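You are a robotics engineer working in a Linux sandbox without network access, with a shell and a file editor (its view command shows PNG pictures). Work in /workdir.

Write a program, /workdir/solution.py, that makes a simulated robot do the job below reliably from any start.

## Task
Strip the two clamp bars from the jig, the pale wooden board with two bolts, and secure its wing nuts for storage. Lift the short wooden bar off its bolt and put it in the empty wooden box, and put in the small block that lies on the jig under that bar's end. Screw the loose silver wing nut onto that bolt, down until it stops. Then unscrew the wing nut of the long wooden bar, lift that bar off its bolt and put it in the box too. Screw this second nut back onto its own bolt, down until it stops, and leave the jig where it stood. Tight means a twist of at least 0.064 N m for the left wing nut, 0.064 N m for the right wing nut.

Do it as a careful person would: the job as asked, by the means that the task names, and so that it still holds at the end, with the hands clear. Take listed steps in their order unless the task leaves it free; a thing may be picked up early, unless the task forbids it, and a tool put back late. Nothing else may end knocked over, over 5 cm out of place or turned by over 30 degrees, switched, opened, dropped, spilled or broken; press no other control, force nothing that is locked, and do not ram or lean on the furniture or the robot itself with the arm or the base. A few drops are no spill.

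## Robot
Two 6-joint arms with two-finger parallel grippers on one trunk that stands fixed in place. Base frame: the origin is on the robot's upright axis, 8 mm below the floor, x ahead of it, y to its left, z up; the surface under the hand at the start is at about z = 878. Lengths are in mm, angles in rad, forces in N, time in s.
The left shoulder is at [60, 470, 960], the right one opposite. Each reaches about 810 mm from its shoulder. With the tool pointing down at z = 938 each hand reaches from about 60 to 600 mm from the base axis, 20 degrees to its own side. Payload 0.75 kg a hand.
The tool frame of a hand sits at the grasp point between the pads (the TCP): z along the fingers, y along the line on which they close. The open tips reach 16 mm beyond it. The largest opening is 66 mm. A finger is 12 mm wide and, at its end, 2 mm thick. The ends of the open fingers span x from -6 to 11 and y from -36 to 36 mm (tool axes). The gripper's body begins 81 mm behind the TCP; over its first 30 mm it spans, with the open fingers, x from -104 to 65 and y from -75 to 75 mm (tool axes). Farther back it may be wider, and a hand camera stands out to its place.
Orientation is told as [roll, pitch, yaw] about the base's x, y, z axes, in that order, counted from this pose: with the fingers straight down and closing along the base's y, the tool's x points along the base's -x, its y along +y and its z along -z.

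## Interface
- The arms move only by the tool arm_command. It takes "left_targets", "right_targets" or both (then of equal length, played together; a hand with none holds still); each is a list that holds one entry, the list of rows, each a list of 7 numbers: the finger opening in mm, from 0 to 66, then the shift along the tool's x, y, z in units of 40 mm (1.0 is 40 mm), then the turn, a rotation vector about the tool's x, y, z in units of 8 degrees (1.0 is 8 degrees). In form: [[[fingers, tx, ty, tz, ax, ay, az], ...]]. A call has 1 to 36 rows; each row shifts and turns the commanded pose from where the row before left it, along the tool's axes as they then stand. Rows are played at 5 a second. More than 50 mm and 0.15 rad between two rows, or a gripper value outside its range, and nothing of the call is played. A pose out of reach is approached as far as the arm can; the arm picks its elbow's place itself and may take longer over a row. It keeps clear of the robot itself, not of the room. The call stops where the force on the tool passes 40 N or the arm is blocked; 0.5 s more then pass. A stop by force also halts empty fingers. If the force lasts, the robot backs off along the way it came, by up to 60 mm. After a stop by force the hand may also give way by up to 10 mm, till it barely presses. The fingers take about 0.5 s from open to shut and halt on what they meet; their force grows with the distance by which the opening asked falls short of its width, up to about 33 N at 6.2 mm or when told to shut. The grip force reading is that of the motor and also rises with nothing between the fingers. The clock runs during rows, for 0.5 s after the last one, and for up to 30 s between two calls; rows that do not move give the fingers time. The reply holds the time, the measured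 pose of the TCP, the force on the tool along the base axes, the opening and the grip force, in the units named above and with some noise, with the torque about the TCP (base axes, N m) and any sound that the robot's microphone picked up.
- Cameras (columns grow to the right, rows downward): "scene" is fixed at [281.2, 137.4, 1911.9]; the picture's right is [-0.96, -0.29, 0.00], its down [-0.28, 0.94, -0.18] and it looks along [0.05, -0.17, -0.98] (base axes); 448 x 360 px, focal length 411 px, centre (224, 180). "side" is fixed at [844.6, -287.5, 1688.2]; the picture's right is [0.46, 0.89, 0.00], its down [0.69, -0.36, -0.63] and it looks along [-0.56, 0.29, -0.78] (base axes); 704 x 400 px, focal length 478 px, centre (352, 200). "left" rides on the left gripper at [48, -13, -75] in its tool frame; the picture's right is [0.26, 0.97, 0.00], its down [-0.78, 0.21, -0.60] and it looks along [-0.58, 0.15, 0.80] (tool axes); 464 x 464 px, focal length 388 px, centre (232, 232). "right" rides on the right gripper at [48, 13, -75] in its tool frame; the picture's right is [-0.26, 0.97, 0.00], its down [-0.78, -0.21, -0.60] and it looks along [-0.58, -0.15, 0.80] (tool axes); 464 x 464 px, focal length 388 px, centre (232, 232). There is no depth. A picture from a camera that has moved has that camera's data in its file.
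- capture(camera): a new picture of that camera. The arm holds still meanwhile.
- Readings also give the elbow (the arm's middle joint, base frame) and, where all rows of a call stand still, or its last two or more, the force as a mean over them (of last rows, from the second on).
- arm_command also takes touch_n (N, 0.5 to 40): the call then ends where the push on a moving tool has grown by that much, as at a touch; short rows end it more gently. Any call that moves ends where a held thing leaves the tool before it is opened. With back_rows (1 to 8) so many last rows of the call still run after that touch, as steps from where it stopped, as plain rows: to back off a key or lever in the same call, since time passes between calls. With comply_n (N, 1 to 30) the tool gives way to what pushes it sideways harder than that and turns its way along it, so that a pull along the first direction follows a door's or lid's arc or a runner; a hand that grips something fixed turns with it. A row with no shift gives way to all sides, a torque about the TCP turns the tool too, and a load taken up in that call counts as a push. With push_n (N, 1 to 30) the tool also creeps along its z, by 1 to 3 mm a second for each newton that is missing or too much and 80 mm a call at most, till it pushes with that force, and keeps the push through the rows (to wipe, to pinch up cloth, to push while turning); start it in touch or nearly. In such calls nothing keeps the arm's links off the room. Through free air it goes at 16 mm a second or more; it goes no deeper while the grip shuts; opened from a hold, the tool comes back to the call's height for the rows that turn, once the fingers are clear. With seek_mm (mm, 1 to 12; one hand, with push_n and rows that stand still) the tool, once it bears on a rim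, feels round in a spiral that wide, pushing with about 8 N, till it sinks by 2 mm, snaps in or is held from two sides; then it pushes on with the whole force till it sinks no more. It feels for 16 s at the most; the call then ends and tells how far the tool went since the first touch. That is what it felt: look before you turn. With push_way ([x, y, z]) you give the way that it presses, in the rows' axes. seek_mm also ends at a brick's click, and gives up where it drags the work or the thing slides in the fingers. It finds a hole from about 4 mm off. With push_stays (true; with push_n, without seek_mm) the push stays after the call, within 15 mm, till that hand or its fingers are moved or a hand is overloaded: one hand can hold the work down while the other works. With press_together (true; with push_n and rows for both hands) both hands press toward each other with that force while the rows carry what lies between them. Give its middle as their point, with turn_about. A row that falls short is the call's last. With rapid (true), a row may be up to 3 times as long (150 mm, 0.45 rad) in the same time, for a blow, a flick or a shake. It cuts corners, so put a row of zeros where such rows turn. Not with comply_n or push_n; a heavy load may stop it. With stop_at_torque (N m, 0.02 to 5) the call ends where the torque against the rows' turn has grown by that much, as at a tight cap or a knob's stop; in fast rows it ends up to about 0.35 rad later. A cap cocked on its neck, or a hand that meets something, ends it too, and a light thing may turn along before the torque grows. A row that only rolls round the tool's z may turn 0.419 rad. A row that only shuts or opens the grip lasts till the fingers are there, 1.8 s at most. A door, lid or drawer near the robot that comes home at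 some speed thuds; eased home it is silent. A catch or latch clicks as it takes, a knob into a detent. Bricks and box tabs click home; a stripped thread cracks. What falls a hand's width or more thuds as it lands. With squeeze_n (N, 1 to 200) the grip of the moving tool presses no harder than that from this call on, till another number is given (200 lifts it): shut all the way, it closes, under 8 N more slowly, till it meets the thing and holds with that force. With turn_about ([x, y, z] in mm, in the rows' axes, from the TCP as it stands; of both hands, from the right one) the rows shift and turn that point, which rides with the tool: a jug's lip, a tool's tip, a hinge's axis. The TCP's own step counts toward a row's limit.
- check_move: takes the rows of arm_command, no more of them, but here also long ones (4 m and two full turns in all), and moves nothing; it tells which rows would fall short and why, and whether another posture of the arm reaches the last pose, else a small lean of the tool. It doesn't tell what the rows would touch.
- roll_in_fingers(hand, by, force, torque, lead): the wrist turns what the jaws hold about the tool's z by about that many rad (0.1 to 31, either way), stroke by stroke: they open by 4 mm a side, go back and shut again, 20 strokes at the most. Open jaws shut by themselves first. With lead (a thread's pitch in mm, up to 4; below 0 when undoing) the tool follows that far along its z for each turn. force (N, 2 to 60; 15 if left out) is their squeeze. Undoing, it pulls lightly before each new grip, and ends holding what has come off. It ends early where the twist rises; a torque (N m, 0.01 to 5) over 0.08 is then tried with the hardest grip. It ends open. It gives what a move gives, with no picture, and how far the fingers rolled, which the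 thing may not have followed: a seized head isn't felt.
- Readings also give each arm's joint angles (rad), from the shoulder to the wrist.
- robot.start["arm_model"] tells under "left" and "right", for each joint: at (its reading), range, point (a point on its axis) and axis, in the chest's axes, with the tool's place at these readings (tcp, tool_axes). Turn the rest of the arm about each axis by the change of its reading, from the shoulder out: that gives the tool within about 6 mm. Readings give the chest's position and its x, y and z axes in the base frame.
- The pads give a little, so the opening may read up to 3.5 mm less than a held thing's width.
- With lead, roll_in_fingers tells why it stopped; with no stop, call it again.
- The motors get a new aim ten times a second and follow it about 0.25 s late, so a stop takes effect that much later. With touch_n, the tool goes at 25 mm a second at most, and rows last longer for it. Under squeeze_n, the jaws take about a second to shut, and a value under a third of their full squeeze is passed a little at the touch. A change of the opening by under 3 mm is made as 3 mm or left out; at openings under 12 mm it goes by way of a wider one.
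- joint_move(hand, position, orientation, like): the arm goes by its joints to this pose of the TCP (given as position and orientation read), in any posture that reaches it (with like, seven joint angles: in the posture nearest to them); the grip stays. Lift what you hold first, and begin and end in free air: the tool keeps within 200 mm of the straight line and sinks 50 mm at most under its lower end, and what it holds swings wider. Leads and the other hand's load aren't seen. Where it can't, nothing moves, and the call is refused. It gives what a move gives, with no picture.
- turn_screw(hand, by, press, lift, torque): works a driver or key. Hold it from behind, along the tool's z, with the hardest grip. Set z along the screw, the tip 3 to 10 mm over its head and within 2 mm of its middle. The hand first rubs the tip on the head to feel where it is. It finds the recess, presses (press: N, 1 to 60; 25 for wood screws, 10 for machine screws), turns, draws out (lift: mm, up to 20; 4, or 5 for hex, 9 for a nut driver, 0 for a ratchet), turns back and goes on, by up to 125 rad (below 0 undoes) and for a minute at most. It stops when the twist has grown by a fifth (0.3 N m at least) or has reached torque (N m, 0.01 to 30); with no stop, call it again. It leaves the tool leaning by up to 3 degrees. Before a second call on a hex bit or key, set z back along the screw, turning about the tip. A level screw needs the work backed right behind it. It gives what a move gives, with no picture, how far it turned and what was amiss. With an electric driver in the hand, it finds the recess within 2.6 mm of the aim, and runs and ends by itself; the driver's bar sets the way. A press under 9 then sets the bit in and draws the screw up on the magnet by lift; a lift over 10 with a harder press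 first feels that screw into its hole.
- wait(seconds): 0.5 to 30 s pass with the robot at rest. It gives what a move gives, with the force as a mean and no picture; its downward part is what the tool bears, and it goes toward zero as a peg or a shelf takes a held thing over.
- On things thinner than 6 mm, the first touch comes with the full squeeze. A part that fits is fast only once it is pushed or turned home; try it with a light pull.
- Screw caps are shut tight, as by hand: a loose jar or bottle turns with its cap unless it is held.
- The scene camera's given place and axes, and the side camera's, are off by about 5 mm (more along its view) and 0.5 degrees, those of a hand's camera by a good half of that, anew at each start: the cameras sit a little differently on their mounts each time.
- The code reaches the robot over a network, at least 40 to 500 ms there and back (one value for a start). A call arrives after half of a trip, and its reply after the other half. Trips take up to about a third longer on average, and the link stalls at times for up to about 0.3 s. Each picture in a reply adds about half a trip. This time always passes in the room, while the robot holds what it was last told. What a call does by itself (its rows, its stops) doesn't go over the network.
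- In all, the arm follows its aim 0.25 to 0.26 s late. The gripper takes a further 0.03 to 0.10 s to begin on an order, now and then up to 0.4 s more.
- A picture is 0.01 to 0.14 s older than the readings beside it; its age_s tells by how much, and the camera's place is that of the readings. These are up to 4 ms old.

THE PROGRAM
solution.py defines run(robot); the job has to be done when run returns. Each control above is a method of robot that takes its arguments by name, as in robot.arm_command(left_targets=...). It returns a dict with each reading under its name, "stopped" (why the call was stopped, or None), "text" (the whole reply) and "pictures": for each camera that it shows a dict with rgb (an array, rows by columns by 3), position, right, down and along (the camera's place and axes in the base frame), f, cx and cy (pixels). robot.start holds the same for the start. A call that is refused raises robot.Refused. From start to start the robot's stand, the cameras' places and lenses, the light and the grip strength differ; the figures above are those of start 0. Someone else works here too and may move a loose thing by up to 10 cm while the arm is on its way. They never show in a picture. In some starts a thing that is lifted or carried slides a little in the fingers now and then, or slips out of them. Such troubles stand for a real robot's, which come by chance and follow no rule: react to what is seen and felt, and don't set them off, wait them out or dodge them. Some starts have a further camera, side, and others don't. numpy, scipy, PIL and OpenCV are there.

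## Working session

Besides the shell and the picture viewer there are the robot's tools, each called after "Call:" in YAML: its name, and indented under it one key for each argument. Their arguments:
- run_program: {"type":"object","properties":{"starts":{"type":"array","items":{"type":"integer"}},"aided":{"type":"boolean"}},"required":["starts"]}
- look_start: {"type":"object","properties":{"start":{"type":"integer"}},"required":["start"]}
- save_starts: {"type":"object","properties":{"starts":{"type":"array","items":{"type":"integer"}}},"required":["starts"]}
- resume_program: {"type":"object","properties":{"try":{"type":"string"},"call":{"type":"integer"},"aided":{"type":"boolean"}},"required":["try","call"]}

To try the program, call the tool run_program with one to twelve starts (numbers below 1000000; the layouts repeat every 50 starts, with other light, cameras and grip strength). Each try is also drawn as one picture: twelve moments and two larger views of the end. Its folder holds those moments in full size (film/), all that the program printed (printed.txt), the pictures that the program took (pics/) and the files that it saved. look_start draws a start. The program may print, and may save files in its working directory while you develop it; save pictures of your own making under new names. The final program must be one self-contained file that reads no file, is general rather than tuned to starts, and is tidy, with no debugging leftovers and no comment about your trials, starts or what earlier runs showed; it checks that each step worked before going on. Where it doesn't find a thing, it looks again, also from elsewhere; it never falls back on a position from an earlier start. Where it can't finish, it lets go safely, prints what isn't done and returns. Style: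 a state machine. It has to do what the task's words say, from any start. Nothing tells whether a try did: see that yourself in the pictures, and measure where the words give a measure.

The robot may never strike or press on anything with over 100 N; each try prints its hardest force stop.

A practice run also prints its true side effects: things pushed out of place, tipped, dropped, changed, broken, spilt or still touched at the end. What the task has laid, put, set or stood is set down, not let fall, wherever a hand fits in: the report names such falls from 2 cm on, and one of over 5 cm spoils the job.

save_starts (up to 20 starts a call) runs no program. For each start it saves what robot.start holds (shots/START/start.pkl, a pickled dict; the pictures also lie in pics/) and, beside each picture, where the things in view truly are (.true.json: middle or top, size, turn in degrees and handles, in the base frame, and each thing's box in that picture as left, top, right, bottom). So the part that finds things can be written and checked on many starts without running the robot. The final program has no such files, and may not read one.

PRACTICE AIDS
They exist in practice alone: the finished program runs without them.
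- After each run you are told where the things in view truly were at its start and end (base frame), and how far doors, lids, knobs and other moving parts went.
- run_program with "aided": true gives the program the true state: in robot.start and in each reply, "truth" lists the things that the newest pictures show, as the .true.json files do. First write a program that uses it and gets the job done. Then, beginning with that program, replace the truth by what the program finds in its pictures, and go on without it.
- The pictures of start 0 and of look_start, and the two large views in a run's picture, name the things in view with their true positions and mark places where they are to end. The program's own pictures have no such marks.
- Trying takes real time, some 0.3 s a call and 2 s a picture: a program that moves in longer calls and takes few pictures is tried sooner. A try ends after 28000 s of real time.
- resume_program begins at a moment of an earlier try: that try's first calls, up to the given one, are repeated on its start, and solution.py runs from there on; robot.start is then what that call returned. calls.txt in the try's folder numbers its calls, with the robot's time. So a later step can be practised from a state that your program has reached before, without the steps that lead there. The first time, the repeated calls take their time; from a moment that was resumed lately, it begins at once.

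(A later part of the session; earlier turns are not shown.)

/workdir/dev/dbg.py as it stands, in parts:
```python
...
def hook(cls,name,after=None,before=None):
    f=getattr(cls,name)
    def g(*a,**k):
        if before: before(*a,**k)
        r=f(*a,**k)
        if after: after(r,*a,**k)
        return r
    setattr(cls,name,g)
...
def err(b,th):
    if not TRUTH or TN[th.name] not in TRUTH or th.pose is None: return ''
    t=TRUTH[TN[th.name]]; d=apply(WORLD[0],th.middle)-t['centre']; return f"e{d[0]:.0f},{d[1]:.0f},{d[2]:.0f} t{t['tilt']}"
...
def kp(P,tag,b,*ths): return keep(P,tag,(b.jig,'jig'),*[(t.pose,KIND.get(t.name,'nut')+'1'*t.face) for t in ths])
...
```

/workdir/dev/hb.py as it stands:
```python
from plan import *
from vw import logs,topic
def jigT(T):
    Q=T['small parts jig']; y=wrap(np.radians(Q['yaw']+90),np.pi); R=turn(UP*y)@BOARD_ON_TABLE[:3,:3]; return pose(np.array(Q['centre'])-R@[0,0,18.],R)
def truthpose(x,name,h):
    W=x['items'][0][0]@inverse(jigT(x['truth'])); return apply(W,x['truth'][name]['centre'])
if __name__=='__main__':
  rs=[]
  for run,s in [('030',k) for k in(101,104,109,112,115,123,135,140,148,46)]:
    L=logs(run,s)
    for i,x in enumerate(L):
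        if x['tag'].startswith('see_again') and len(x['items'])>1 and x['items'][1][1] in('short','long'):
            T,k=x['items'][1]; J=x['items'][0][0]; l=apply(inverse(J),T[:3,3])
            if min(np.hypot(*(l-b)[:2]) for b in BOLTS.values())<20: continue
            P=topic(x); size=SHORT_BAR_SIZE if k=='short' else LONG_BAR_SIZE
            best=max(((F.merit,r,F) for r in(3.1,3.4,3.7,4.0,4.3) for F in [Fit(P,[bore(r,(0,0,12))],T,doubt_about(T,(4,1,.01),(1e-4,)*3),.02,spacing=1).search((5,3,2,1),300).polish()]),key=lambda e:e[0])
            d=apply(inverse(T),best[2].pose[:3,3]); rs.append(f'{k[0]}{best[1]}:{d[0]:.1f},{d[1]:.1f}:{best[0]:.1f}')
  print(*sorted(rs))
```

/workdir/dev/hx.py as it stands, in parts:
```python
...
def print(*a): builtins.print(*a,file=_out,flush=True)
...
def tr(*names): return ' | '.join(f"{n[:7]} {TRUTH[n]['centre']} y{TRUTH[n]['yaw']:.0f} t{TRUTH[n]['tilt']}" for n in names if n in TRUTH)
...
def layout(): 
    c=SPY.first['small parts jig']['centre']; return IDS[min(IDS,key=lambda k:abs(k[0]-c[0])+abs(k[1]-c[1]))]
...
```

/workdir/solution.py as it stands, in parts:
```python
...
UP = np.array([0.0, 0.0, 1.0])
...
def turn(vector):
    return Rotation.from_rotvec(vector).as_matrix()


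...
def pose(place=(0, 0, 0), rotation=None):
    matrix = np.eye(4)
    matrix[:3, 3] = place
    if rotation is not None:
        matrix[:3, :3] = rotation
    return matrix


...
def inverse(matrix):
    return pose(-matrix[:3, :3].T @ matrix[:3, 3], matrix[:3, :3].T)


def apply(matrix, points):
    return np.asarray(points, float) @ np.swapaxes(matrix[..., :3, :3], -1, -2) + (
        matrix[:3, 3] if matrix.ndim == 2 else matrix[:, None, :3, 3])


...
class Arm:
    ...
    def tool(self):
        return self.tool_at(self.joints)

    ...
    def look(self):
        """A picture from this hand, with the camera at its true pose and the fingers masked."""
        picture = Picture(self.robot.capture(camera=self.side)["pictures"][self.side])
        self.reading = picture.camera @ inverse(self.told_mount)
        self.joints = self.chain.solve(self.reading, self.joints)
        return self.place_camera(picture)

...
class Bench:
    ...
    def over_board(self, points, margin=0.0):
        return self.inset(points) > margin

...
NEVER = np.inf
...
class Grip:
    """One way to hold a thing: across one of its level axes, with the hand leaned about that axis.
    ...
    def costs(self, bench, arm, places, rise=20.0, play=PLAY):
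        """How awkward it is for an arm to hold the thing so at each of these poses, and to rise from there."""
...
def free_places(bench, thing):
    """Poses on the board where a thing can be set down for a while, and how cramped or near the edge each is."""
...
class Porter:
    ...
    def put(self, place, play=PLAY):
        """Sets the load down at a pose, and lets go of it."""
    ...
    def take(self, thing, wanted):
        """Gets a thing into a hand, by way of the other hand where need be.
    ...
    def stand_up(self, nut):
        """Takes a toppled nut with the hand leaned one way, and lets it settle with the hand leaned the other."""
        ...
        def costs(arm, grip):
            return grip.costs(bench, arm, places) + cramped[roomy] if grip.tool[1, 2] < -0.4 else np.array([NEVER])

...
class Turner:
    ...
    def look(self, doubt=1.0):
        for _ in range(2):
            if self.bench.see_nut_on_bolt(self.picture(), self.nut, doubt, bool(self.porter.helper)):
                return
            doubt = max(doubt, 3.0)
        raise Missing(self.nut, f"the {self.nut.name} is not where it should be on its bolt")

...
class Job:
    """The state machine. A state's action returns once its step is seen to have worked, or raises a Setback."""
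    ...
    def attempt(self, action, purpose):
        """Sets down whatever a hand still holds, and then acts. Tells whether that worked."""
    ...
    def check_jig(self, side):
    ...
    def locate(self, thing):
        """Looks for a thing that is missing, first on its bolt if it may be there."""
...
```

View /tmp/b.png

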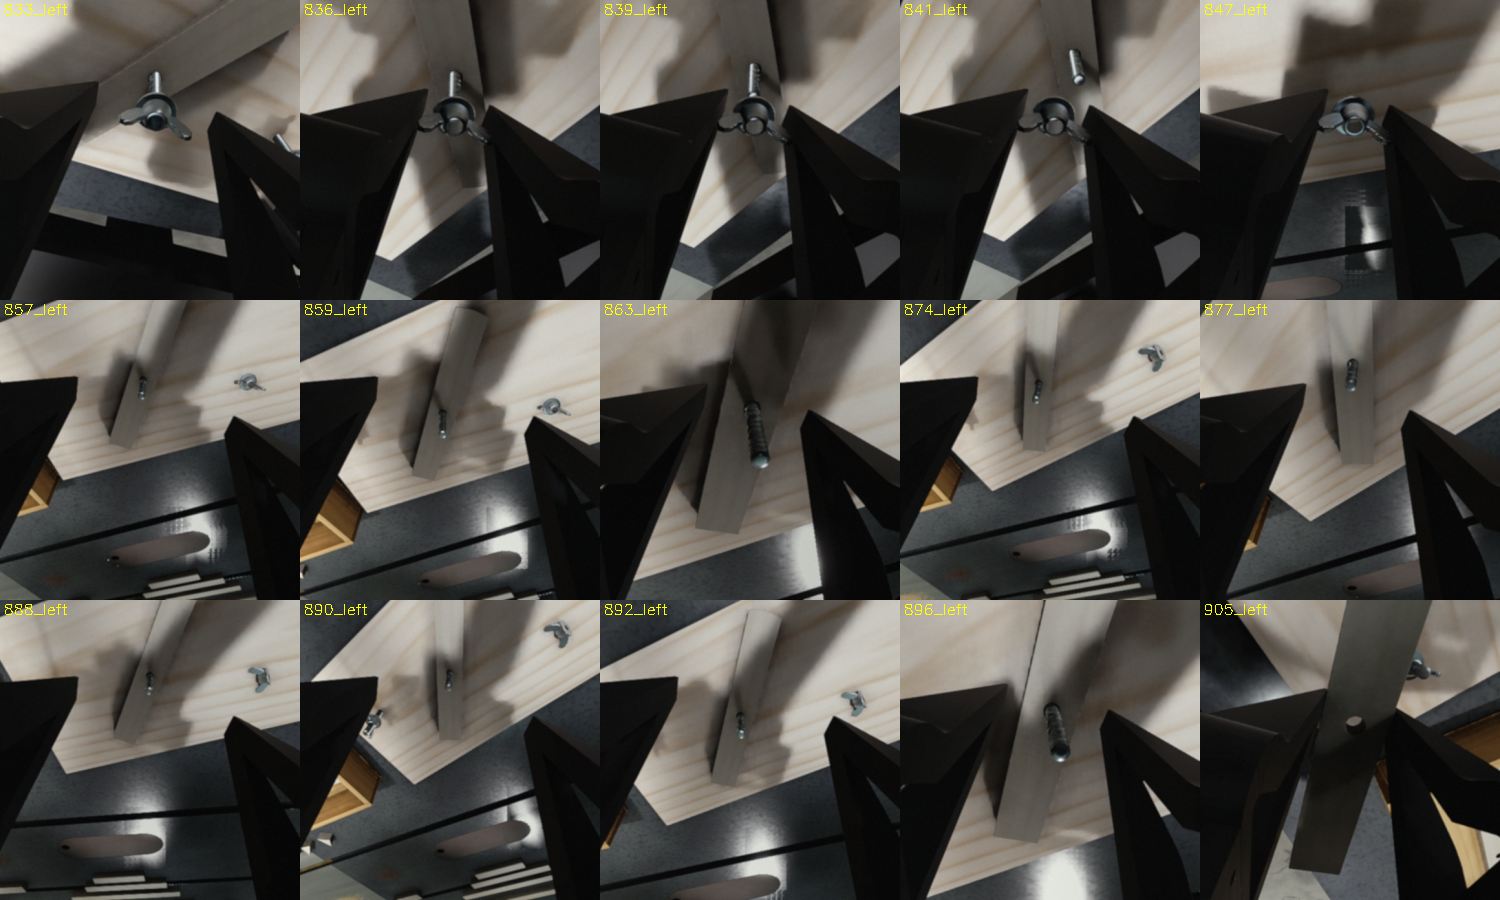

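View /tmp/a.png

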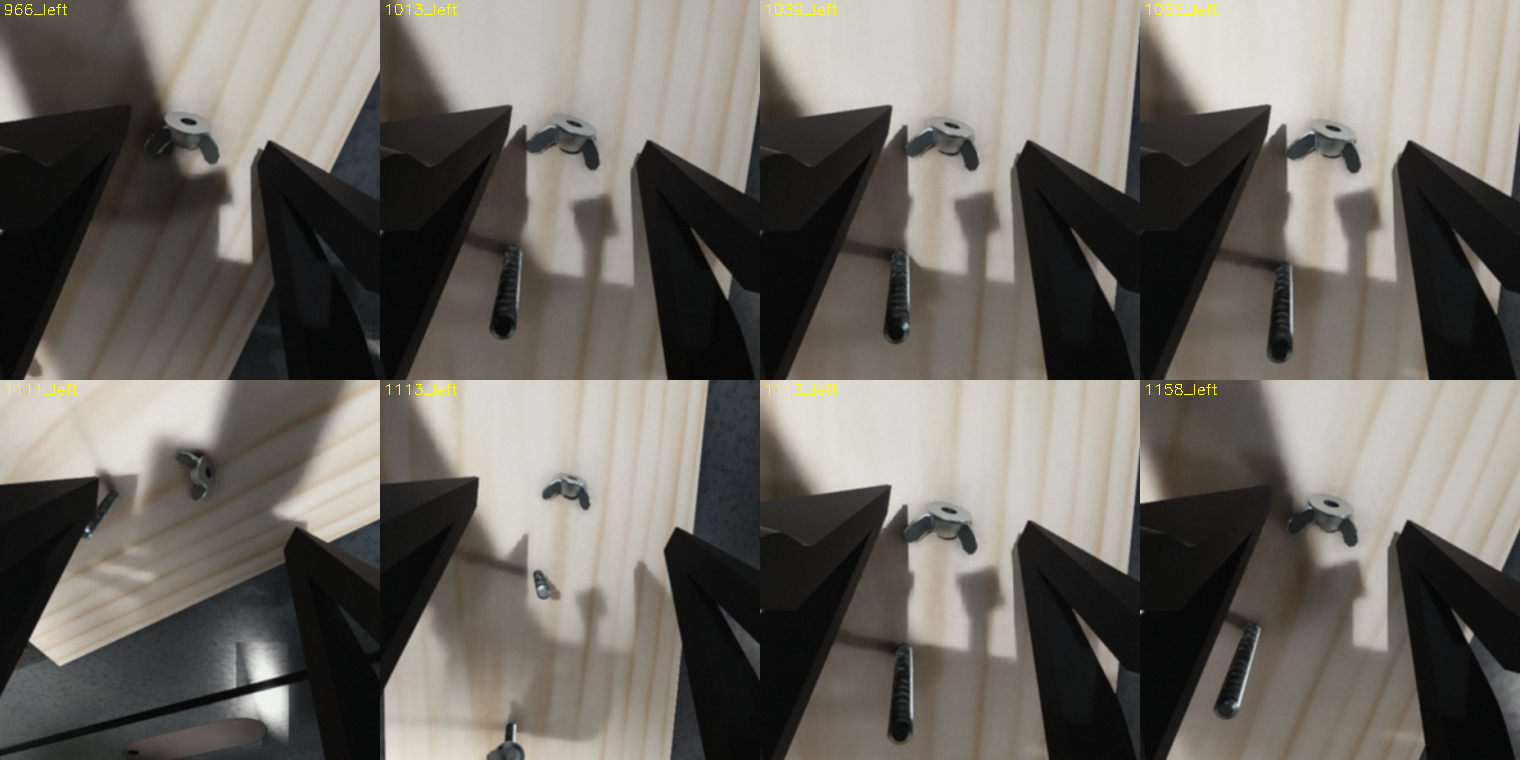

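```bash
cd /workdir && ls dev/ && cat mkx.sh s.sh && cat dev/dbg.py && ls -d src_* | tr '\n' ' '; grep -n "lowest \*\|thing.is_nut and thing.face" src_0*/f_move.py | grep -v axes | awk -F: '{print $1": "$3$4}' | grep lowest | uniq -f1 | head -20
```

```text
an.py
ba.py
base0.py
base1.py
bm.py
bm2.py
br.py
br2.py
br3.py
chk.py
cnt.py
data.py
dbg.py
e1.py
e2.py
e3.py
e4.py
e5.py
e6.py
e7.py
ed.py
eng.py
f1.py
fingers.pkl
h1.py
hb.py
hb2.py
hb3.py
hc.py
hd.py
hh.py
hj.py
hj2.py
hj3.py
hj4.py
hj5.py
hn.py
hs.py
ht.py
hx.py
jigfit.pkl
jumps.py
jumps2.py
kin.py
lag.py
ld.py
m1.py
m2.py
m3.py
m4.py
m5.py
m6.py
m7.py
m8.py
m9.py
mont.py
n1.py
n2.py
n3.py
nutfit.pkl
p1.py
p10.py
p11.py
p12.py
p13.py
p14.py
p15.py
p16.py
p2.py
p3.py
p4.py
p5.py
p6.py
p7.py
p8.py
p9.py
plan.py
plan2.py
pm.py
reach.py
reach2.py
summ.py
t1.py
t2.py
tr.py
tw2.py
vis0.py
vw.py
x0.py
x1.py
x10.py
x11.py
x12.py
x13.py
x14.py
x2.py
x3.py
x4.py
x5.py
x6.py
x7.py
x8.py
x9.py
#!/bin/bash
cd /workdir; cat src/[a-z]_*[a-z].py dev/hx.py "$@" > solution.py
#!/bin/bash
# s.sh run start... : short summary
r=$1; shift
for s in "$@"; do echo "--- $s"; grep -E "setback|TIGHT|  !|MOVED|swung|dragged|Error|stand up|END|GOT|DROP|not done${X:+|$X}" /workdir/runs/${r}_start$s/out.txt | sed -E 's/setback while trying to [^:]*: /SB /; s/  */ /g; s/; the commanded.*//; s/ \(the readings.*//; s/the held thing left the tool/LEFT/; s/the force on the tool passed its limit/FORCE/; s/(h[0-9.]+) [-0-9 ]*\| ([0-9]+) ([-0-9]+ ){6}/\1 n\2 /; s/ jig / /; s/stopped in row//' | uniq -c | sed -E 's/^ *1 //; s/^ +//' | cut -c1-${W:-110} | head -${N:-22}; done
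# ---- debug wrappers round the real job
TN={'short bar':'short hold-down bar','long bar':'long hold-down bar','block':'heel block','right wing nut':'right wing nut','left wing nut':'left wing nut'}
KIND={'short bar':'short','long bar':'long','block':'block'}
def hook(cls,name,after=None,before=None):
    f=getattr(cls,name)
    def g(*a,**k):
        if before: before(*a,**k)
        r=f(*a,**k)
        if after: after(r,*a,**k)
        return r
    setattr(cls,name,g)
T0=time.time()
def T(): return f'{SPY.n}/{SPY.t:.0f}'
def jigT():
    Q=TRUTH['small parts jig']; y=np.radians(Q['yaw']+90); y=wrap(y,np.pi); R=turn(UP*y)@BOARD_ON_TABLE[:3,:3]; return pose(np.array(Q['centre'])-R@[0,0,18.],R)
def err(b,th):
    if not TRUTH or TN[th.name] not in TRUTH or th.pose is None: return ''
    t=TRUTH[TN[th.name]]; d=apply(WORLD[0],th.middle)-t['centre']; return f"e{d[0]:.0f},{d[1]:.0f},{d[2]:.0f} t{t['tilt']}"
WORLD=[np.eye(4)]
def kp(P,tag,b,*ths): return keep(P,tag,(b.jig,'jig'),*[(t.pose,KIND.get(t.name,'nut')+'1'*t.face) for t in ths])
def a_cal(r,arm,P,so,J):
    if TRUTH: WORLD[0]=jigT()@inverse(J)
    print('cal',keep(P,'cal',(J,'jig')),arm.side,r,fs(FITS[0]),np.degrees(arm.errors[:6]),arm.errors[6:])
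hook(Arm,'calibrate_joints',a_cal)
for _n in('see_on_bolt','see_again','see_lying'):
    hook(Bench,_n,lambda r,b,P,th,*a,_n=_n,**k:print(' ',kp(P,_n,b,th),_n[4:],th.name,'' if r else 'NO',sw(),err(b,th)))
FITS=[None]
hook(Fit,'polish',lambda r,*a,**k:FITS.__setitem__(0,r))
hook(Bench,'see_held',lambda r,b,P,th,tool:print(' ',kp(P,'held',b,th),'held','' if r else 'NO',fs(FITS[0]),th.held[:3,3],f'{np.degrees(th.held[0,2]):.0f}',err(b,th)))
hook(Bench,'see_box',lambda r,b,P,g,reach,**k:print(' ',keep(P,'box',(b.box if r else g,'box')),'box','' if r else 'NO',sw(),apply(WORLD[0]@b.box,(0,0,30))-TRUTH['kit box']['centre'] if r and TRUTH else ''))
def a_jig(r,b,P,side,reach=0.,through=None,**k):
    if through is None: print(' ',kp(P,'jig',b),'jig','' if r else 'NO',sw(),drift(b),jigd())
hook(Bench,'see_jig',a_jig)
def drift(b): d=step_between(b.home,b.jig); return f'({d[0]:.0f},{d[1]:.0f},{d[2]:.1f} y{np.degrees(d[5]):.0f})'
FB=[]
_fs=fit_shank
def fit_shank(P,top,sh,sl,o):
    r=_fs(P,top,sh,sl,o)
    if sl>2e-3: FB.append(f"[{keep(P,'shank',(r.pose,'shank'))} {r.merit:.2f}]")
    return r
hook(Bench,'fit_jig',lambda r,b,P,s,*a:FB.append(f"{keep(P,'stays',(r.pose@pose(-BOLTS[s]-UP*BOLT_HEIGHT),'jig'),(b.nuts[s].pose,'nut'))} m{r.merit:.3f} s{r.support:.2f} {(r.pose-b.bolt(s,BOLT_HEIGHT))[2,3]:.1f}"))
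hook(Turner,'leaves_bolt',lambda r,t:print('  free',r,*FB,f'nut {t.height:.1f}',nutT(t.nut),jigd()),lambda t:FB.clear())
hook(Porter,'brace',lambda r,p,s:print(T(),'brace',p.helper and (p.helper.side,p.helper.force,apply(inverse(p.bench.jig)@p.helper.tool,(3,0,16))),jigd()))
def nutT(n):
    if not TRUTH: return ''
    N,Q=TRUTH[n.name],TRUTH['small parts jig']; return f"T{apply(inverse(jigT()),N['centre'])[2]-8:.0f} r{int(N['yaw']-Q['yaw'])%360} t{N['tilt']}"
NL=dict(k=0,ev='',all=False,h=0)
hook(Arm,'lower',before=lambda *a,**k:NL.update(ev=NL['ev']+'L')); hook(Arm,'trim',before=lambda *a,**k:NL.update(ev=NL['ev']+'t'))
def a_nut(r,b,P,n,*x):
    NL['k']+=1; s=sw(); h=b.height(n); a=JOB.porter.arm
    if not r or NL['k']%16==0 or h>52.5 or h<28.3 or NL['all'] or abs(h-NL['h'])>2.5 or abs(heading(b.jig)-NL['y'])>.05:
        print(' ',kp(P,'nut',b,n),T(),'' if r else 'NO '+s,f"h{NL['h']:.1f}>{h:.1f}",nutT(n),apply(inverse(a.tool),n.pose[:3,3]),NL['ev'][-8:],jigd() or drift(b)); NL['ev']=''
hook(Bench,'see_nut_on_bolt',a_nut,lambda b,P,n,*x:NL.update(h=b.height(n),y=heading(b.jig)))
hook(Porter,'pick',lambda r,p,arm,g:print(T(),'picked',g.thing.name,arm.side[0],g.lean,'MAKESHIFT'*int(g.makeshift),arm.opening,g.thing.held[:3,3],jigd()))
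def b_rel(p,play):
    th=p.load; t=TRUTH.get(TN[th.name],{}); NL['z']=t.get('centre',[0,0,0])[2]; NL['th']=th
def a_rel(r,p,play):
    th=NL['th']; t=TRUTH.get(TN[th.name],{}); print(T(),'released; fell',NL['z']-t.get('centre',[0,0,0])[2],f'believed {p.bench.headroom(apply(th.pose,th.underside)):.1f}',err(p.bench,th),jigd())
hook(Porter,'release',a_rel,b_rel)
for _n in('stow','screw_down','unscrew','restore_jig'):
    hook(Job,_n,before=lambda j,x=None,_n=_n:print('==',T(),f'real {time.time()-T0:.0f} cpu {time.process_time():.0f}',_n,getattr(x,'name',x)))
hook(Porter,'drag_jig',lambda r,p,s,d:print(T(),'dragged',p.arm.side[0],s[0],d[:2].round(),jigd()))
hook(Porter,'swing_jig',lambda r,p,a:print(T(),'swung',f'{np.degrees(a):.0f}',jigd()))
hook(Porter,'stand_up',before=lambda p,n:print(T(),'stand up'))
def a_send(r,a,rows,**k):
    if 'trail' in NL: NL['trail'].append(f'{a.opening:.0f}:{jigd()[4:]}' if jigd()!=NL.get('jd') else '.'); NL['jd']=jigd()
hook(Arm,'send',a_send)
TRACE=[]
import sys
def a_trace(r,a,rows,**k):
    f=sys._getframe(2); st=[]
    while f: st.append(f.f_code.co_name); f=f.f_back
    b=JOB.bench; TRACE.append(dict(n=SPY.n,t=SPY.t,st=[x for x in st[::-1] if x not in('g','<lambda>')][-6:],side=a.side,rows=np.array(rows),q=a.joints,tool=a.tool,slack=a.slack.copy(),f=a.force,tw=a.twist,o=a.opening,jig=b.jig,things={t.name:t.pose for t in b.things},truth={k:TRUTH.get(k) for k in list(TN.values())+['small parts jig','kit box']},stretch=a.stretch(a.tool)))
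hook(Arm,'send',a_trace)
_dump=dump
def dump(): _dump(); pickle.dump(TRACE,open('trace.pkl','wb'))
hook(Turner,'stroke',lambda r,t,*a:r or print('   rough stroke',T(),f'{t.height:.1f}'))
TW=[]
hook(Turner,'feel',lambda r,t,o:TW.append(f'{100*r:.0f}'))
hook(Turner,'tighten',lambda r,t:print('   TIGHT',T(),nutT(t.nut),f'h{t.height:.1f}',' '.join(TW[:10]),'|',len(TW)-10,' '.join(TW[-12:])),lambda t:TW.clear())
def a_bm(r,b,P):
    s=sw(); e=apply(WORLD[0]@b.box,(0,0,30))-TRUTH['kit box']['centre'] if TRUTH else np.zeros(3)
    if r or np.linalg.norm(e)>16: print(' ',keep(P,'moved',(b.box_from_above,'box')),'BOX MOVED',r,s,e)
hook(Bench,'box_moved',a_bm,lambda *a:SW.clear())
def main(robot):
    global JOB
    JOB=Job(robot); JOB.run(); print('END',T(),jigd())
def b_rake(p,th): NL['c']=np.array(TRUTH[TN[th.name]]['centre']) if TRUTH else 0; NL['m']=th.middle
hook(Porter,'rake',lambda r,p,th:print(T(),'RAKED',th.name,p.arm.side,(th.middle-NL['m']).round(),np.array(TRUTH[TN[th.name]]['centre'])-NL['c'] if TRUTH else '',err(p.bench,th),jigd()),b_rake)
src_029 src_031 src_035 src_038 src_043 src_046 src_049 src_029/f_move.py:             self.tool = pose(-lowest * (0, 1, 1)) @ tool
```

```bash
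cd /workdir && for r in 040 041 042 043 044 045 046 047 048 049 050; do echo "== $r $(ls -d runs/${r}_* | wc -l)"; cat runs/${r}_*/printed.txt | grep -a "setback\|not done" | sed 's/.*setback while trying to //' | sort | uniq -c | sort -rn | head -12 | cut -c1-130; done
```

```text
== 040 1
== 041 3
== 042 2
== 043 12
      3 screw the loose nut down: the right wing nut is nowhere to be seen
      2 put the short bar in the box: the short bar slipped out of the hand
      1 screw the second nut back down: the fingers did not close on the left wing nut
      1 screw the loose nut down: the right wing nut slipped out of the hand
      1 screw the loose nut down: the right wing nut sits askew in the hand
      1 put the long bar in the box: the long bar slipped out of the hand
      1 put the long bar in the box: the long bar is nowhere to be seen
== 044 1
== 045 1
== 046 12
== 047 12
== 048 12
== 049 12
      2 screw the second nut back down: the left wing nut sits askew in the hand
      1 screw the second nut back down: the left wing nut is not where it should be on its bolt
      1 screw the loose nut down: the right wing nut sits askew in the hand
      1 screw the loose nut down: the fingers did not close on the right wing nut
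      1 put the short bar in the box: the short bar slipped out of the hand
== 050 12
      5 screw the second nut back down: the fingers did not close on the left wing nut
      4 screw the second nut back down: the left wing nut sits askew in the hand
      4 put the long bar in the box: the long bar slipped out of the hand
      3 screw the second nut back down: the left wing nut is no longer where it was
      3 screw the second nut back down: the left wing nut had to be slid clear first
      1 unscrew the long bar's nut: the left hand was stopped in row 2 (left hand): the force on the tool passed its limit at 40 N
      1 screw the second nut back down: the left wing nut slipped out of the hand
      1 screw the second nut back down: the left wing nut is not where it should be on its bolt
      1 screw the second nut back down: the left wing nut has twisted in the hand
      1 screw the loose nut down: the right wing nut sits askew in the hand
      1 screw the loose nut down: the right wing nut had to be tipped off its wing first
      1 put the short bar in the box: the short bar slipped out of the hand
```

```bash
cd /workdir && cat dev/hx.py; echo ------; cat dev/hs.py | head -40; echo ------; cat dev/hn.py | head -40; echo; grep -l "stand up" runs/0[2-4]*/out.txt | wc -l; for f in $(grep -l "stand up" runs/0[3-4]*/out.txt); do echo "-- $f"; grep -a -A14 "stand up" $f | grep -a "stand up\|picked\|setback\|released" | sed 's/.*setback while trying to [^:]*: /SB /' | cut -c1-110 | head -6; done | head -70
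```

```text
# ---- dev helpers
import pickle, time, traceback, builtins
np.set_printoptions(suppress=True,linewidth=200,precision=1)
LOG=[]
Arm.force=property(lambda a:np.array(a.reply[a.side+'_wrist_force']))
TRUTH={}
_out=open('out.txt','w')
def print(*a): builtins.print(*a,file=_out,flush=True)
class Spy:
    def __init__(s,r): s.r=r; s.start=r.start; s.Refused=r.Refused; s.n=0; s.t=0; s.note(r.start); s.first=dict(TRUTH); globals()['SPY']=s
    def note(s,rep):
        s.t=rep.get('t',s.t)
        for t in rep.get('truth',[]):
            if 'centre' in t and (t['name']!='heel block' or 'heel block' not in TRUTH and t['size'][0]==36 or 'heel block' in TRUTH and np.linalg.norm(np.subtract(t['centre'],TRUTH['heel block']['centre']))<280): TRUTH[t['name']]=t
    def __getattr__(s,k):
        def f(**kw):
            rep=getattr(s.r,k)(**kw); s.n+=1; s.note(rep)
            ex=[l for l in rep['text'].split('\n') if not l.startswith(('left_','right_','chest','t:','left joints','right joints','stops so far'))] if k!='capture' else []
            if ex and 'torque grew' not in ex[0]: print('  !',s.n,s.t,ex)
            return rep
        return f
def tr(*names): return ' | '.join(f"{n[:7]} {TRUTH[n]['centre']} y{TRUTH[n]['yaw']:.0f} t{TRUTH[n]['tilt']}" for n in names if n in TRUTH)
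def jigd():
    if not TRUTH: return ''
    Q,Q0=TRUTH['small parts jig'],SPY.first['small parts jig']; d=np.subtract(Q['centre'],Q0['centre']); return f"jig {d[0]:.0f},{d[1]:.0f},{d[2]:.0f} y{Q['yaw']-Q0['yaw']:.0f} t{Q['tilt']}"
def keep(P,tag,*items):
    LOG.append(dict(tag=f'{tag} c{SPY.n}',png=cv2.imencode('.jpg',P.rgb.astype(np.uint8),[cv2.IMWRITE_JPEG_QUALITY,95])[1],f=P.focus,camera=P.camera,cov=cv2.imencode('.png',P.covered)[1],items=[i for i in items if i[0] is not None],truth=dict(TRUTH))); return len(LOG)-1
def dump(): pickle.dump(LOG,open('log.pkl','wb'))
def fs(F): return f'm{F.merit:.2f} s{F.support:.2f} v{F.seen:.2f}'
IDS={(427, 135): 0, (412, 243): 1, (431, 151): 2, (339, 175): 3, (402, 142): 4, (404, 145): 5, (402, 138): 6, (462, 198): 7, (423, 152): 8, (423, 157): 9, (445, 187): 10, (378, 121): 11, (390, 153): 12, (388, 162): 13, (458, 142): 14, (549, 72): 15, (408, 75): 16, (388, 231): 17, (383, 88): 18, (391, 120): 19, (511, 206): 20, (380, 175): 21, (394, 172): 22, (508, 95): 23, (426, 149): 24, (376, 122): 25, (413, 98): 26, (363, 135): 27, (428, 218): 28, (389, 149): 29, (388, 236): 30, (382, 197): 31, (393, 133): 32, (397, 159): 33, (384, 176): 34, (491, 80): 35, (441, 151): 36, (382, 126): 37, (399, 91): 38, (369, 126): 39, (416, 184): 40, (387, 146): 41, (393, 211): 42, (385, 185): 43, (414, 138): 44, (395, 138): 45, (388, 232): 46, (379, 180): 47, (392, 112): 48, (407, 120): 49}
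def layout(): 
    c=SPY.first['small parts jig']['centre']; return IDS[min(IDS,key=lambda k:abs(k[0]-c[0])+abs(k[1]-c[1]))]
SW=[]
_sweep=sweep
def sweep(*a,**k):
    r=_sweep(*a,**k); SW.append(fs(r[0]) if r else '-'); return r
def sw():
    r=' ; '.join(SW); SW.clear(); return r
def run(robot):
    try: main(Spy(robot))
    except Exception: print(traceback.format_exc()[-700:])
    dump()
------
from hb import *
from vw import slab
SHANK=[Solid(lathed([(3.17,-40),(3.17,-.9),(2.3,0)]))]
def shank(P,top,sh,tilt,N): return Fit(P,SHANK,top,doubt_about(top,sh,(tilt,tilt,1e-3)),.05,[(N,NUT_SHAPE)],3).search().polish()
out={}
for d in sorted(sum((glob.glob(f'/workdir/runs/{r}*') for r in ('028','029','030','031','032','035','037')),[])):
    run,s=d.split('/')[-1].split('_start')
    try: L=logs(run,s); TR=pickle.load(open(d+'/trace.pkl','rb'))
    except Exception: continue
    for i,x in enumerate(L):
        if x['tag'].startswith('stays') and len(x['items'])>1 and L[i-1]['tag']!=x['tag']:
            stage=2 if L[i-1]['tag'].startswith('stays') else 1
            e=[e for e in TR if e['n']<=int(x['tag'].split(' c')[1])][-1]; J=e['jig']; N=x['items'][1][0]; P=topic(x); T=x['truth']
            side=min(BOLTS,key=lambda k:np.linalg.norm(apply(J,BOLTS[k])-N[:3,3])); top=J@pose(BOLTS[side]+UP*BOLT_HEIGHT)
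            att=T['small parts jig']['centre'][2]-L[0]['truth']['small parts jig']['centre'][2]>2
            o=[(N,NUT_SHAPE)]+[(e['things']['long bar'],slab(LONG_BAR_SIZE))]*(e['things']['long bar'] is not None); a=fit_shank(P,top,3,.01,o) if stage==1 else fit_shank(P,a.pose,1.,.005,o); h=fit_shank(P,N,1.5,.1,o); off=np.linalg.norm(apply(inverse(top),N[:3,3])[:2])
            out.setdefault((stage,bool(att)),[]).append((a.merit-h.merit,f'{a.merit*100:.0f}/{h.merit*100:.0f}'+(f'o{off:.0f}' if stage==2 else ''),f'{run}:{s}:{i}'))
for k,v in sorted(out.items())[2:]:
    v.sort(reverse=k[1]); print(k,len(v),*[a[1]+'@'+a[2] for a in v[:4]],*[a[1] for a in v[4:]])
------
from hb import *
import plan
_sw=sweep; R=[]
def sw(*a,**k): r=_sw(*a,**k); R.append(r); return r
plan.sweep=sw
ims=[]
for a in sys.argv[1:]:
    run,s,sel=a.split(':'); L=logs(run,s); TR=pickle.load(open(f'/workdir/runs/{run}_start{s}/trace.pkl','rb'))
    box=[x['items'][0][0] for x in L if x['tag'].startswith('box')][0]
    for i in eval(f'list(np.r_[{sel.replace("~",":")}])'):
        x=L[i]
        if not x['tag'].startswith(('see_lying','see_again')): continue
        b=Bench(); b.home=b.jig=x['items'][0][0]; b.table=L[0]['items'][0][0]@inverse(BOARD_ON_TABLE); b.box=box
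        e=[e for e in TR if e['n']<=int(x['tag'].split(' c')[1])][-1]
        for t in b.things: t.pose=e['things'][t.name]
        th=b.nuts['right']; P=topic(x); R.clear(); t0=time.time(); tp=truthpose(x,th.name,0); px=P.project(tp)
        d=P.camera[:3,:3]@unit(np.array([0,-.28,1.])); c=P.camera[:3,3]+d*(b.jig[2,3]-P.camera[2,3])/d[2]
        r=b.see_lying(P,th,c)
        print(s,i,x['tag'][4],'vis' if P.shows(px) else '-',r,th.face,*[f'm{f[0].merit:.2f} s{f[0].support:.2f}' for f in R],(th.middle-tp).round().astype(int) if r else '',x['truth'][th.name]['tilt'])
        if r: ims.append(show(P,[(th.pose,th.solids)],text=f'{s}:{i}'))
mont(ims[:6],'/tmp/a.png',3,1)

8
-- runs/031_start233/out.txt
832/1284 stand up
SB the left wing nut is no longer where it was
850/1317 stand up
SB the left wing nut is no longer where it was
868/1348 stand up
SB the left wing nut is no longer where it was
-- runs/032_start27/out.txt
346/706 stand up
SB the right wing nut had to be drawn clear
-- runs/034_start1/out.txt
316/690 stand up
SB the right wing nut had to be drawn clear
337/747 stand up
SB the right wing nut had to be drawn clear
358/802 stand up
SB the right wing nut had to be drawn clear
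-- runs/034_start27/out.txt
522/1085 stand up
SB no hand can get hold of the right wing nut
531/1113 stand up
SB no hand can get hold of the right wing nut
540/1140 stand up
SB no hand can get hold of the right wing nut
-- runs/035_start1/out.txt
193/404 stand up
SB the right wing nut had to be slid clear first
212/450 stand up
SB the right wing nut is no longer where it was
223/478 stand up
SB the right wing nut is no longer where it was
-- runs/035_start4/out.txt
206/331 stand up
220/349 picked right wing nut l -25.0  28.2 [ 7.6  0.  16.5] jig -1,9,0 y-1 t5
229/363 released; fell 2.0 believed -0.0 e-7,-3,-2 t5 jig -2,9,0 y-1 t5
246/386 picked right wing nut l 0.0  28.2 [ 0.6  0.  18.2] jig -2,9,0 y-1 t5
392/620 stand up
SB the fingers did not close on the right wing nut
```

```bash
cd /workdir && for r in 046 047 048; do echo "== $r"; cat runs/${r}_*/out.txt | grep -a "setback\|not done" | sed 's/.*setback while trying to //' | sort | uniq -c | sort -rn | head -12 | cut -c1-130; done; grep -a -B3 -A2 "slipped out" runs/04[678]_*/out.txt | cut -c1-190 | sed 's/runs.//; s/_start/:/; s/.out.txt//' | head -70; cat dev/tr.py
```

```text
== 046
      1 unscrew the long bar's nut: the left wing nut is not where it should be on its bolt
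      1 screw the second nut back down: the left wing nut is not where it should be on its bolt
      1 put the short bar in the box: the short bar slipped out of the hand
      1 put the long bar in the box: the long bar slipped out of the hand
      1 find the jig, the bars and the box: the jig is not to be seen
== 047
      4 screw the second nut back down: the left wing nut sits askew in the hand
      2 screw the loose nut down: the right wing nut sits askew in the hand
      2 put the short bar in the box: the short bar slipped out of the hand
      1 put the long bar in the box: the long bar slipped out of the hand
      1 put the long bar in the box: the long bar is not seen to lie in the box
== 048
      5 screw the loose nut down: the right wing nut sits askew in the hand
      4 screw the second nut back down: the left wing nut sits askew in the hand
      2 screw the second nut back down: the jig has turned with the nut
      2 put the long bar in the box: the long bar slipped out of the hand
      1 put the short bar in the box: the short bar slipped out of the hand
046:511-  70 again long bar  m0.45 s0.78 v0.73 e-2,-1,-0 t5
046:511-847/1596 picked long bar r -5.0  26.9 [ 1.1  0.  17.5] jig 5,2,0 y0 t5
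046:511-  ! 848 1599.2 ['stopped in row 7 (right hand): the held thing left the tool; the commanded pose is now the measured one']
046:511:setback while trying to put the long bar in the box: the long bar slipped out of the hand
046:511-== 850/1602 real 2168 cpu 153 stow long bar
046:511-  71 jig  m0.17 s0.86 v0.28 (4,2,-0.1 y-0) jig 5,2,0 y0 t5
--
046:573-  10 again short bar  m0.49 s0.77 v0.84 e-1,2,-0 t11
046:573-  11 again short bar  m0.29 s0.77 v0.56 e-1,2,-0 t11
046:573-  ! 50 116.8 ['stopped in row 10 (left hand): the held thing left the tool; the commanded pose is now the measured one']
046:573:setback while trying to put the short bar in the box: the short bar slipped out of the hand
046:573-== 52/120 real 171 cpu 21 stow short bar
046:573-  12 jig  m0.21 s0.89 v0.30 (-34,-20,-1.6 y-5) jig -34,-20,0 y-4 t5
--
047:603-  8 again short bar  m0.43 s0.87 v0.79 e-1,1,-4 t11
047:603-  9 again short bar  m0.38 s0.86 v0.57 e-1,1,-2 t11
047:603-  ! 29 67.8 ['stopped in row 8 (left hand): the held thing left the tool; the commanded pose is now the measured one']
047:603:setback while trying to put the short bar in the box: the short bar slipped out of the hand
047:603-== 31/71 real 89 cpu 13 stow short bar
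047:603-  10 jig  m0.20 s0.91 v0.30 (-2,1,-0.5 y-0) jig -2,1,0 y-1 t5
--
047:622-  9 again short bar  m0.40 s0.93 v0.58 e-3,-0,-1 t11
047:622-29/62 picked short bar l 5.0  26.6 [-1.2  0.  19.1] jig -2,2,0 y0 t5
047:622-  ! 30 64.5 ['stopped in row 3 (left hand): the held thing left the tool; the commanded pose is now the measured one']
047:622:setback while trying to put the short bar in the box: the short bar slipped out of the hand
047:622-== 32/67 real 91 cpu 13 stow short bar
047:622-  10 jig  m0.16 s0.80 v0.28 (-3,1,-0.1 y-0) jig -2,2,0 y0 t5
--
047:622-  77 again long bar  m0.39 s0.79 v0.71 e1,-3,0 t5
047:622-888/1468 picked long bar r -20.0  26.6 [ 2.9  0.  17.9] jig -14,3,0 y3 t5
047:622-  ! 889 1470.5 ['stopped in row 7 (right hand): the held thing left the tool; the commanded pose is now the measured one']
047:622:setback while trying to put the long bar in the box: the long bar slipped out of the hand
047:622-== 891/1473 real 1737 cpu 126 stow long bar
047:622-  78 jig  m0.26 s0.95 v0.36 (-13,3,-0.2 y2) jig -14,3,0 y3 t5
--
048:614-  68 jig  m0.24 s0.94 v0.34 (7,-4,-0.0 y-2) jig 7,-3,0 y-2 t5
048:614-  69 again long bar  m0.66 s0.87 v1.00 e3,-2,-0 t5
048:614-  70 again long bar  m0.49 s0.90 v0.74 e3,-4,-1 t5
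048:614:setback while trying to put the long bar in the box: the long bar slipped out of the hand
048:614-== 892/1432 real 1650 cpu 151 stow long bar
048:614-  71 jig  m0.21 s0.98 v0.28 (2,-3,-0.3 y-2) jig 2,-3,0 y-2 t5
--
048:630-  59 again long bar  m0.40 s0.77 v0.70 e3,-1,-0 t5
048:630-727/1107 picked long bar l -35.0  26.9 [ 7.3  0.  20.3] jig -8,7,0 y4 t5
048:630-  ! 728 1109.0 ['stopped in row 3 (left hand): the held thing left the tool; the commanded pose is now the measured one']
048:630:setback while trying to put the long bar in the box: the long bar slipped out of the hand
048:630-== 730/1111 real 1377 cpu 138 stow long bar
048:630-  60 jig  m0.19 s0.90 v0.27 (-9,7,0.3 y4) jig -8,7,0 y4 t5
--
048:653-  12 again short bar  m0.45 s0.75 v0.74 e3,-1,-2 t5
048:653-51/108 picked short bar r -10.0  26.6 [ 1.6  0.  19.7] jig 0,0,0 y0 t5
048:653-  ! 53 114.5 ['stopped in row 15 (right hand): the held thing left the tool; the commanded pose is now the measured one']
048:653:setback while trying to put the short bar in the box: the short bar slipped out of the hand
048:653-== 55/117 real 187 cpu 31 stow short bar
048:653-  13 jig  m0.41 s0.91 v0.61 (-2,-0,-0.4 y-0) jig 0,0,0 y0 t5
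import pickle,sys,numpy as np
np.set_printoptions(suppress=True,linewidth=200,precision=1)
r,s,a,b=sys.argv[1:5]; nm=sys.argv[5] if len(sys.argv)>5 else 'left wing nut'
T=pickle.load(open(f'/workdir/runs/{r}_start{s}/trace.pkl','rb'))
J0=T[0]['truth']['small parts jig']
for e in T:
    if int(a)<=e['n']<=int(b):
        J=e['truth']['small parts jig'];N=e['truth'][nm]; R=e['rows'].reshape(-1,7)
        d=np.subtract(J['centre'],J0['centre']).astype(int)
        p=e['tool'][:3,3]
        print(e['n'],'/'.join(x[:6] for x in e['st'][-3:] if x not in('follow','send')),f"dz{R[:,3].sum():.0f} r{np.degrees(R[:,6].sum()):.0f} o{e['o']:.0f} p{p[0]:.0f},{p[1]:.0f},{p[2]:.1f} s{e['slack'][1]:.1f} q{np.degrees(e['q'][1]):.2f} f{e['f'][2]:.0f} J{d[0]},{d[1]},{d[2]} y{J['yaw']-J0['yaw']:.0f} t{J['tilt']} N{N['centre'][0]:.0f},{N['centre'][1]:.0f},{N['centre'][2]:.0f} t{N['tilt']}")
print('stretch',[round(e['stretch']) for e in T if e['n']>=int(b)][:1])
```

```bash
cd /workdir && cat > dev/x15.py <<'EOF'
# practice: lay the loose nut on its side, then stand it up again
Y0=[0.0]
_gi=Grip.__init__
def gi(g,th,*a,**k):
    _gi(g,th,*a,**k)
    if th.is_nut and th.face: g.tool=pose((0,Y0[0],0))@g.tool
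Grip.__init__=gi
def a_grip(r,a,o):
    n=JOB.bench.nuts['right']
    if o==0 and n.face and sys._getframe(2).f_code.co_name=='pick':
        g=sys._getframe(2).f_locals['grip']
        print('  SHUT',Y0[0],a.side[0],g.lean,a.opening,'off',apply(inverse(n.pose)@a.tool,UP*16)-apply(g.tool,UP*16),'f',a.force[2],err(JOB.bench,n)); kp(a.look(),'shut',JOB.bench,n)
hook(Arm,'grip',a_grip)
def main(robot):
    global JOB
    J=JOB=Job(robot); b,p=J.bench,J.porter; n=b.nuts['right']; rng=np.random.default_rng(layout())
    if not (J.attempt(J.survey,'s') or J.attempt(J.survey,'s')): return
    def upright():
        J.check_jig('left'); J.locate(n)
        if n.face: p.stand_up(n)
    def topple():
        upright()
        places,cr=free_places(b,n); ok=b.over_board(places[:,:3,3],45)
        places=places[ok]@pose((0,0,11),turn([-np.radians(78),0,0])); cr=cr[ok]+rng.random(ok.sum())*300
        c=lambda arm,g: g.costs(b,arm,places)+cr if g.tool[1,2]>.5 else np.array([NEVER])
        g=p.take(n,lambda a,g:c(a,g).min()); p.put(places[np.argmin(c(p.arm,g))]); n.missing=True
    for k in range(6):
        Y0[0]=[0.,2.5,4.5][(k+layout())%3]
        if not any(J.attempt(topple,'topple') for _ in range(3)): break
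        print('CYCLE',k,Y0[0],tr('right wing nut'))
        for i in range(3):
            if J.attempt(upright,'up'): break
        print('GOT',Y0[0],i+1,tr('right wing nut'))
EOF
./mkx.sh dev/dbg.py dev/x15.py && python3 -m py_compile solution.py
```

```text
(no output)
```

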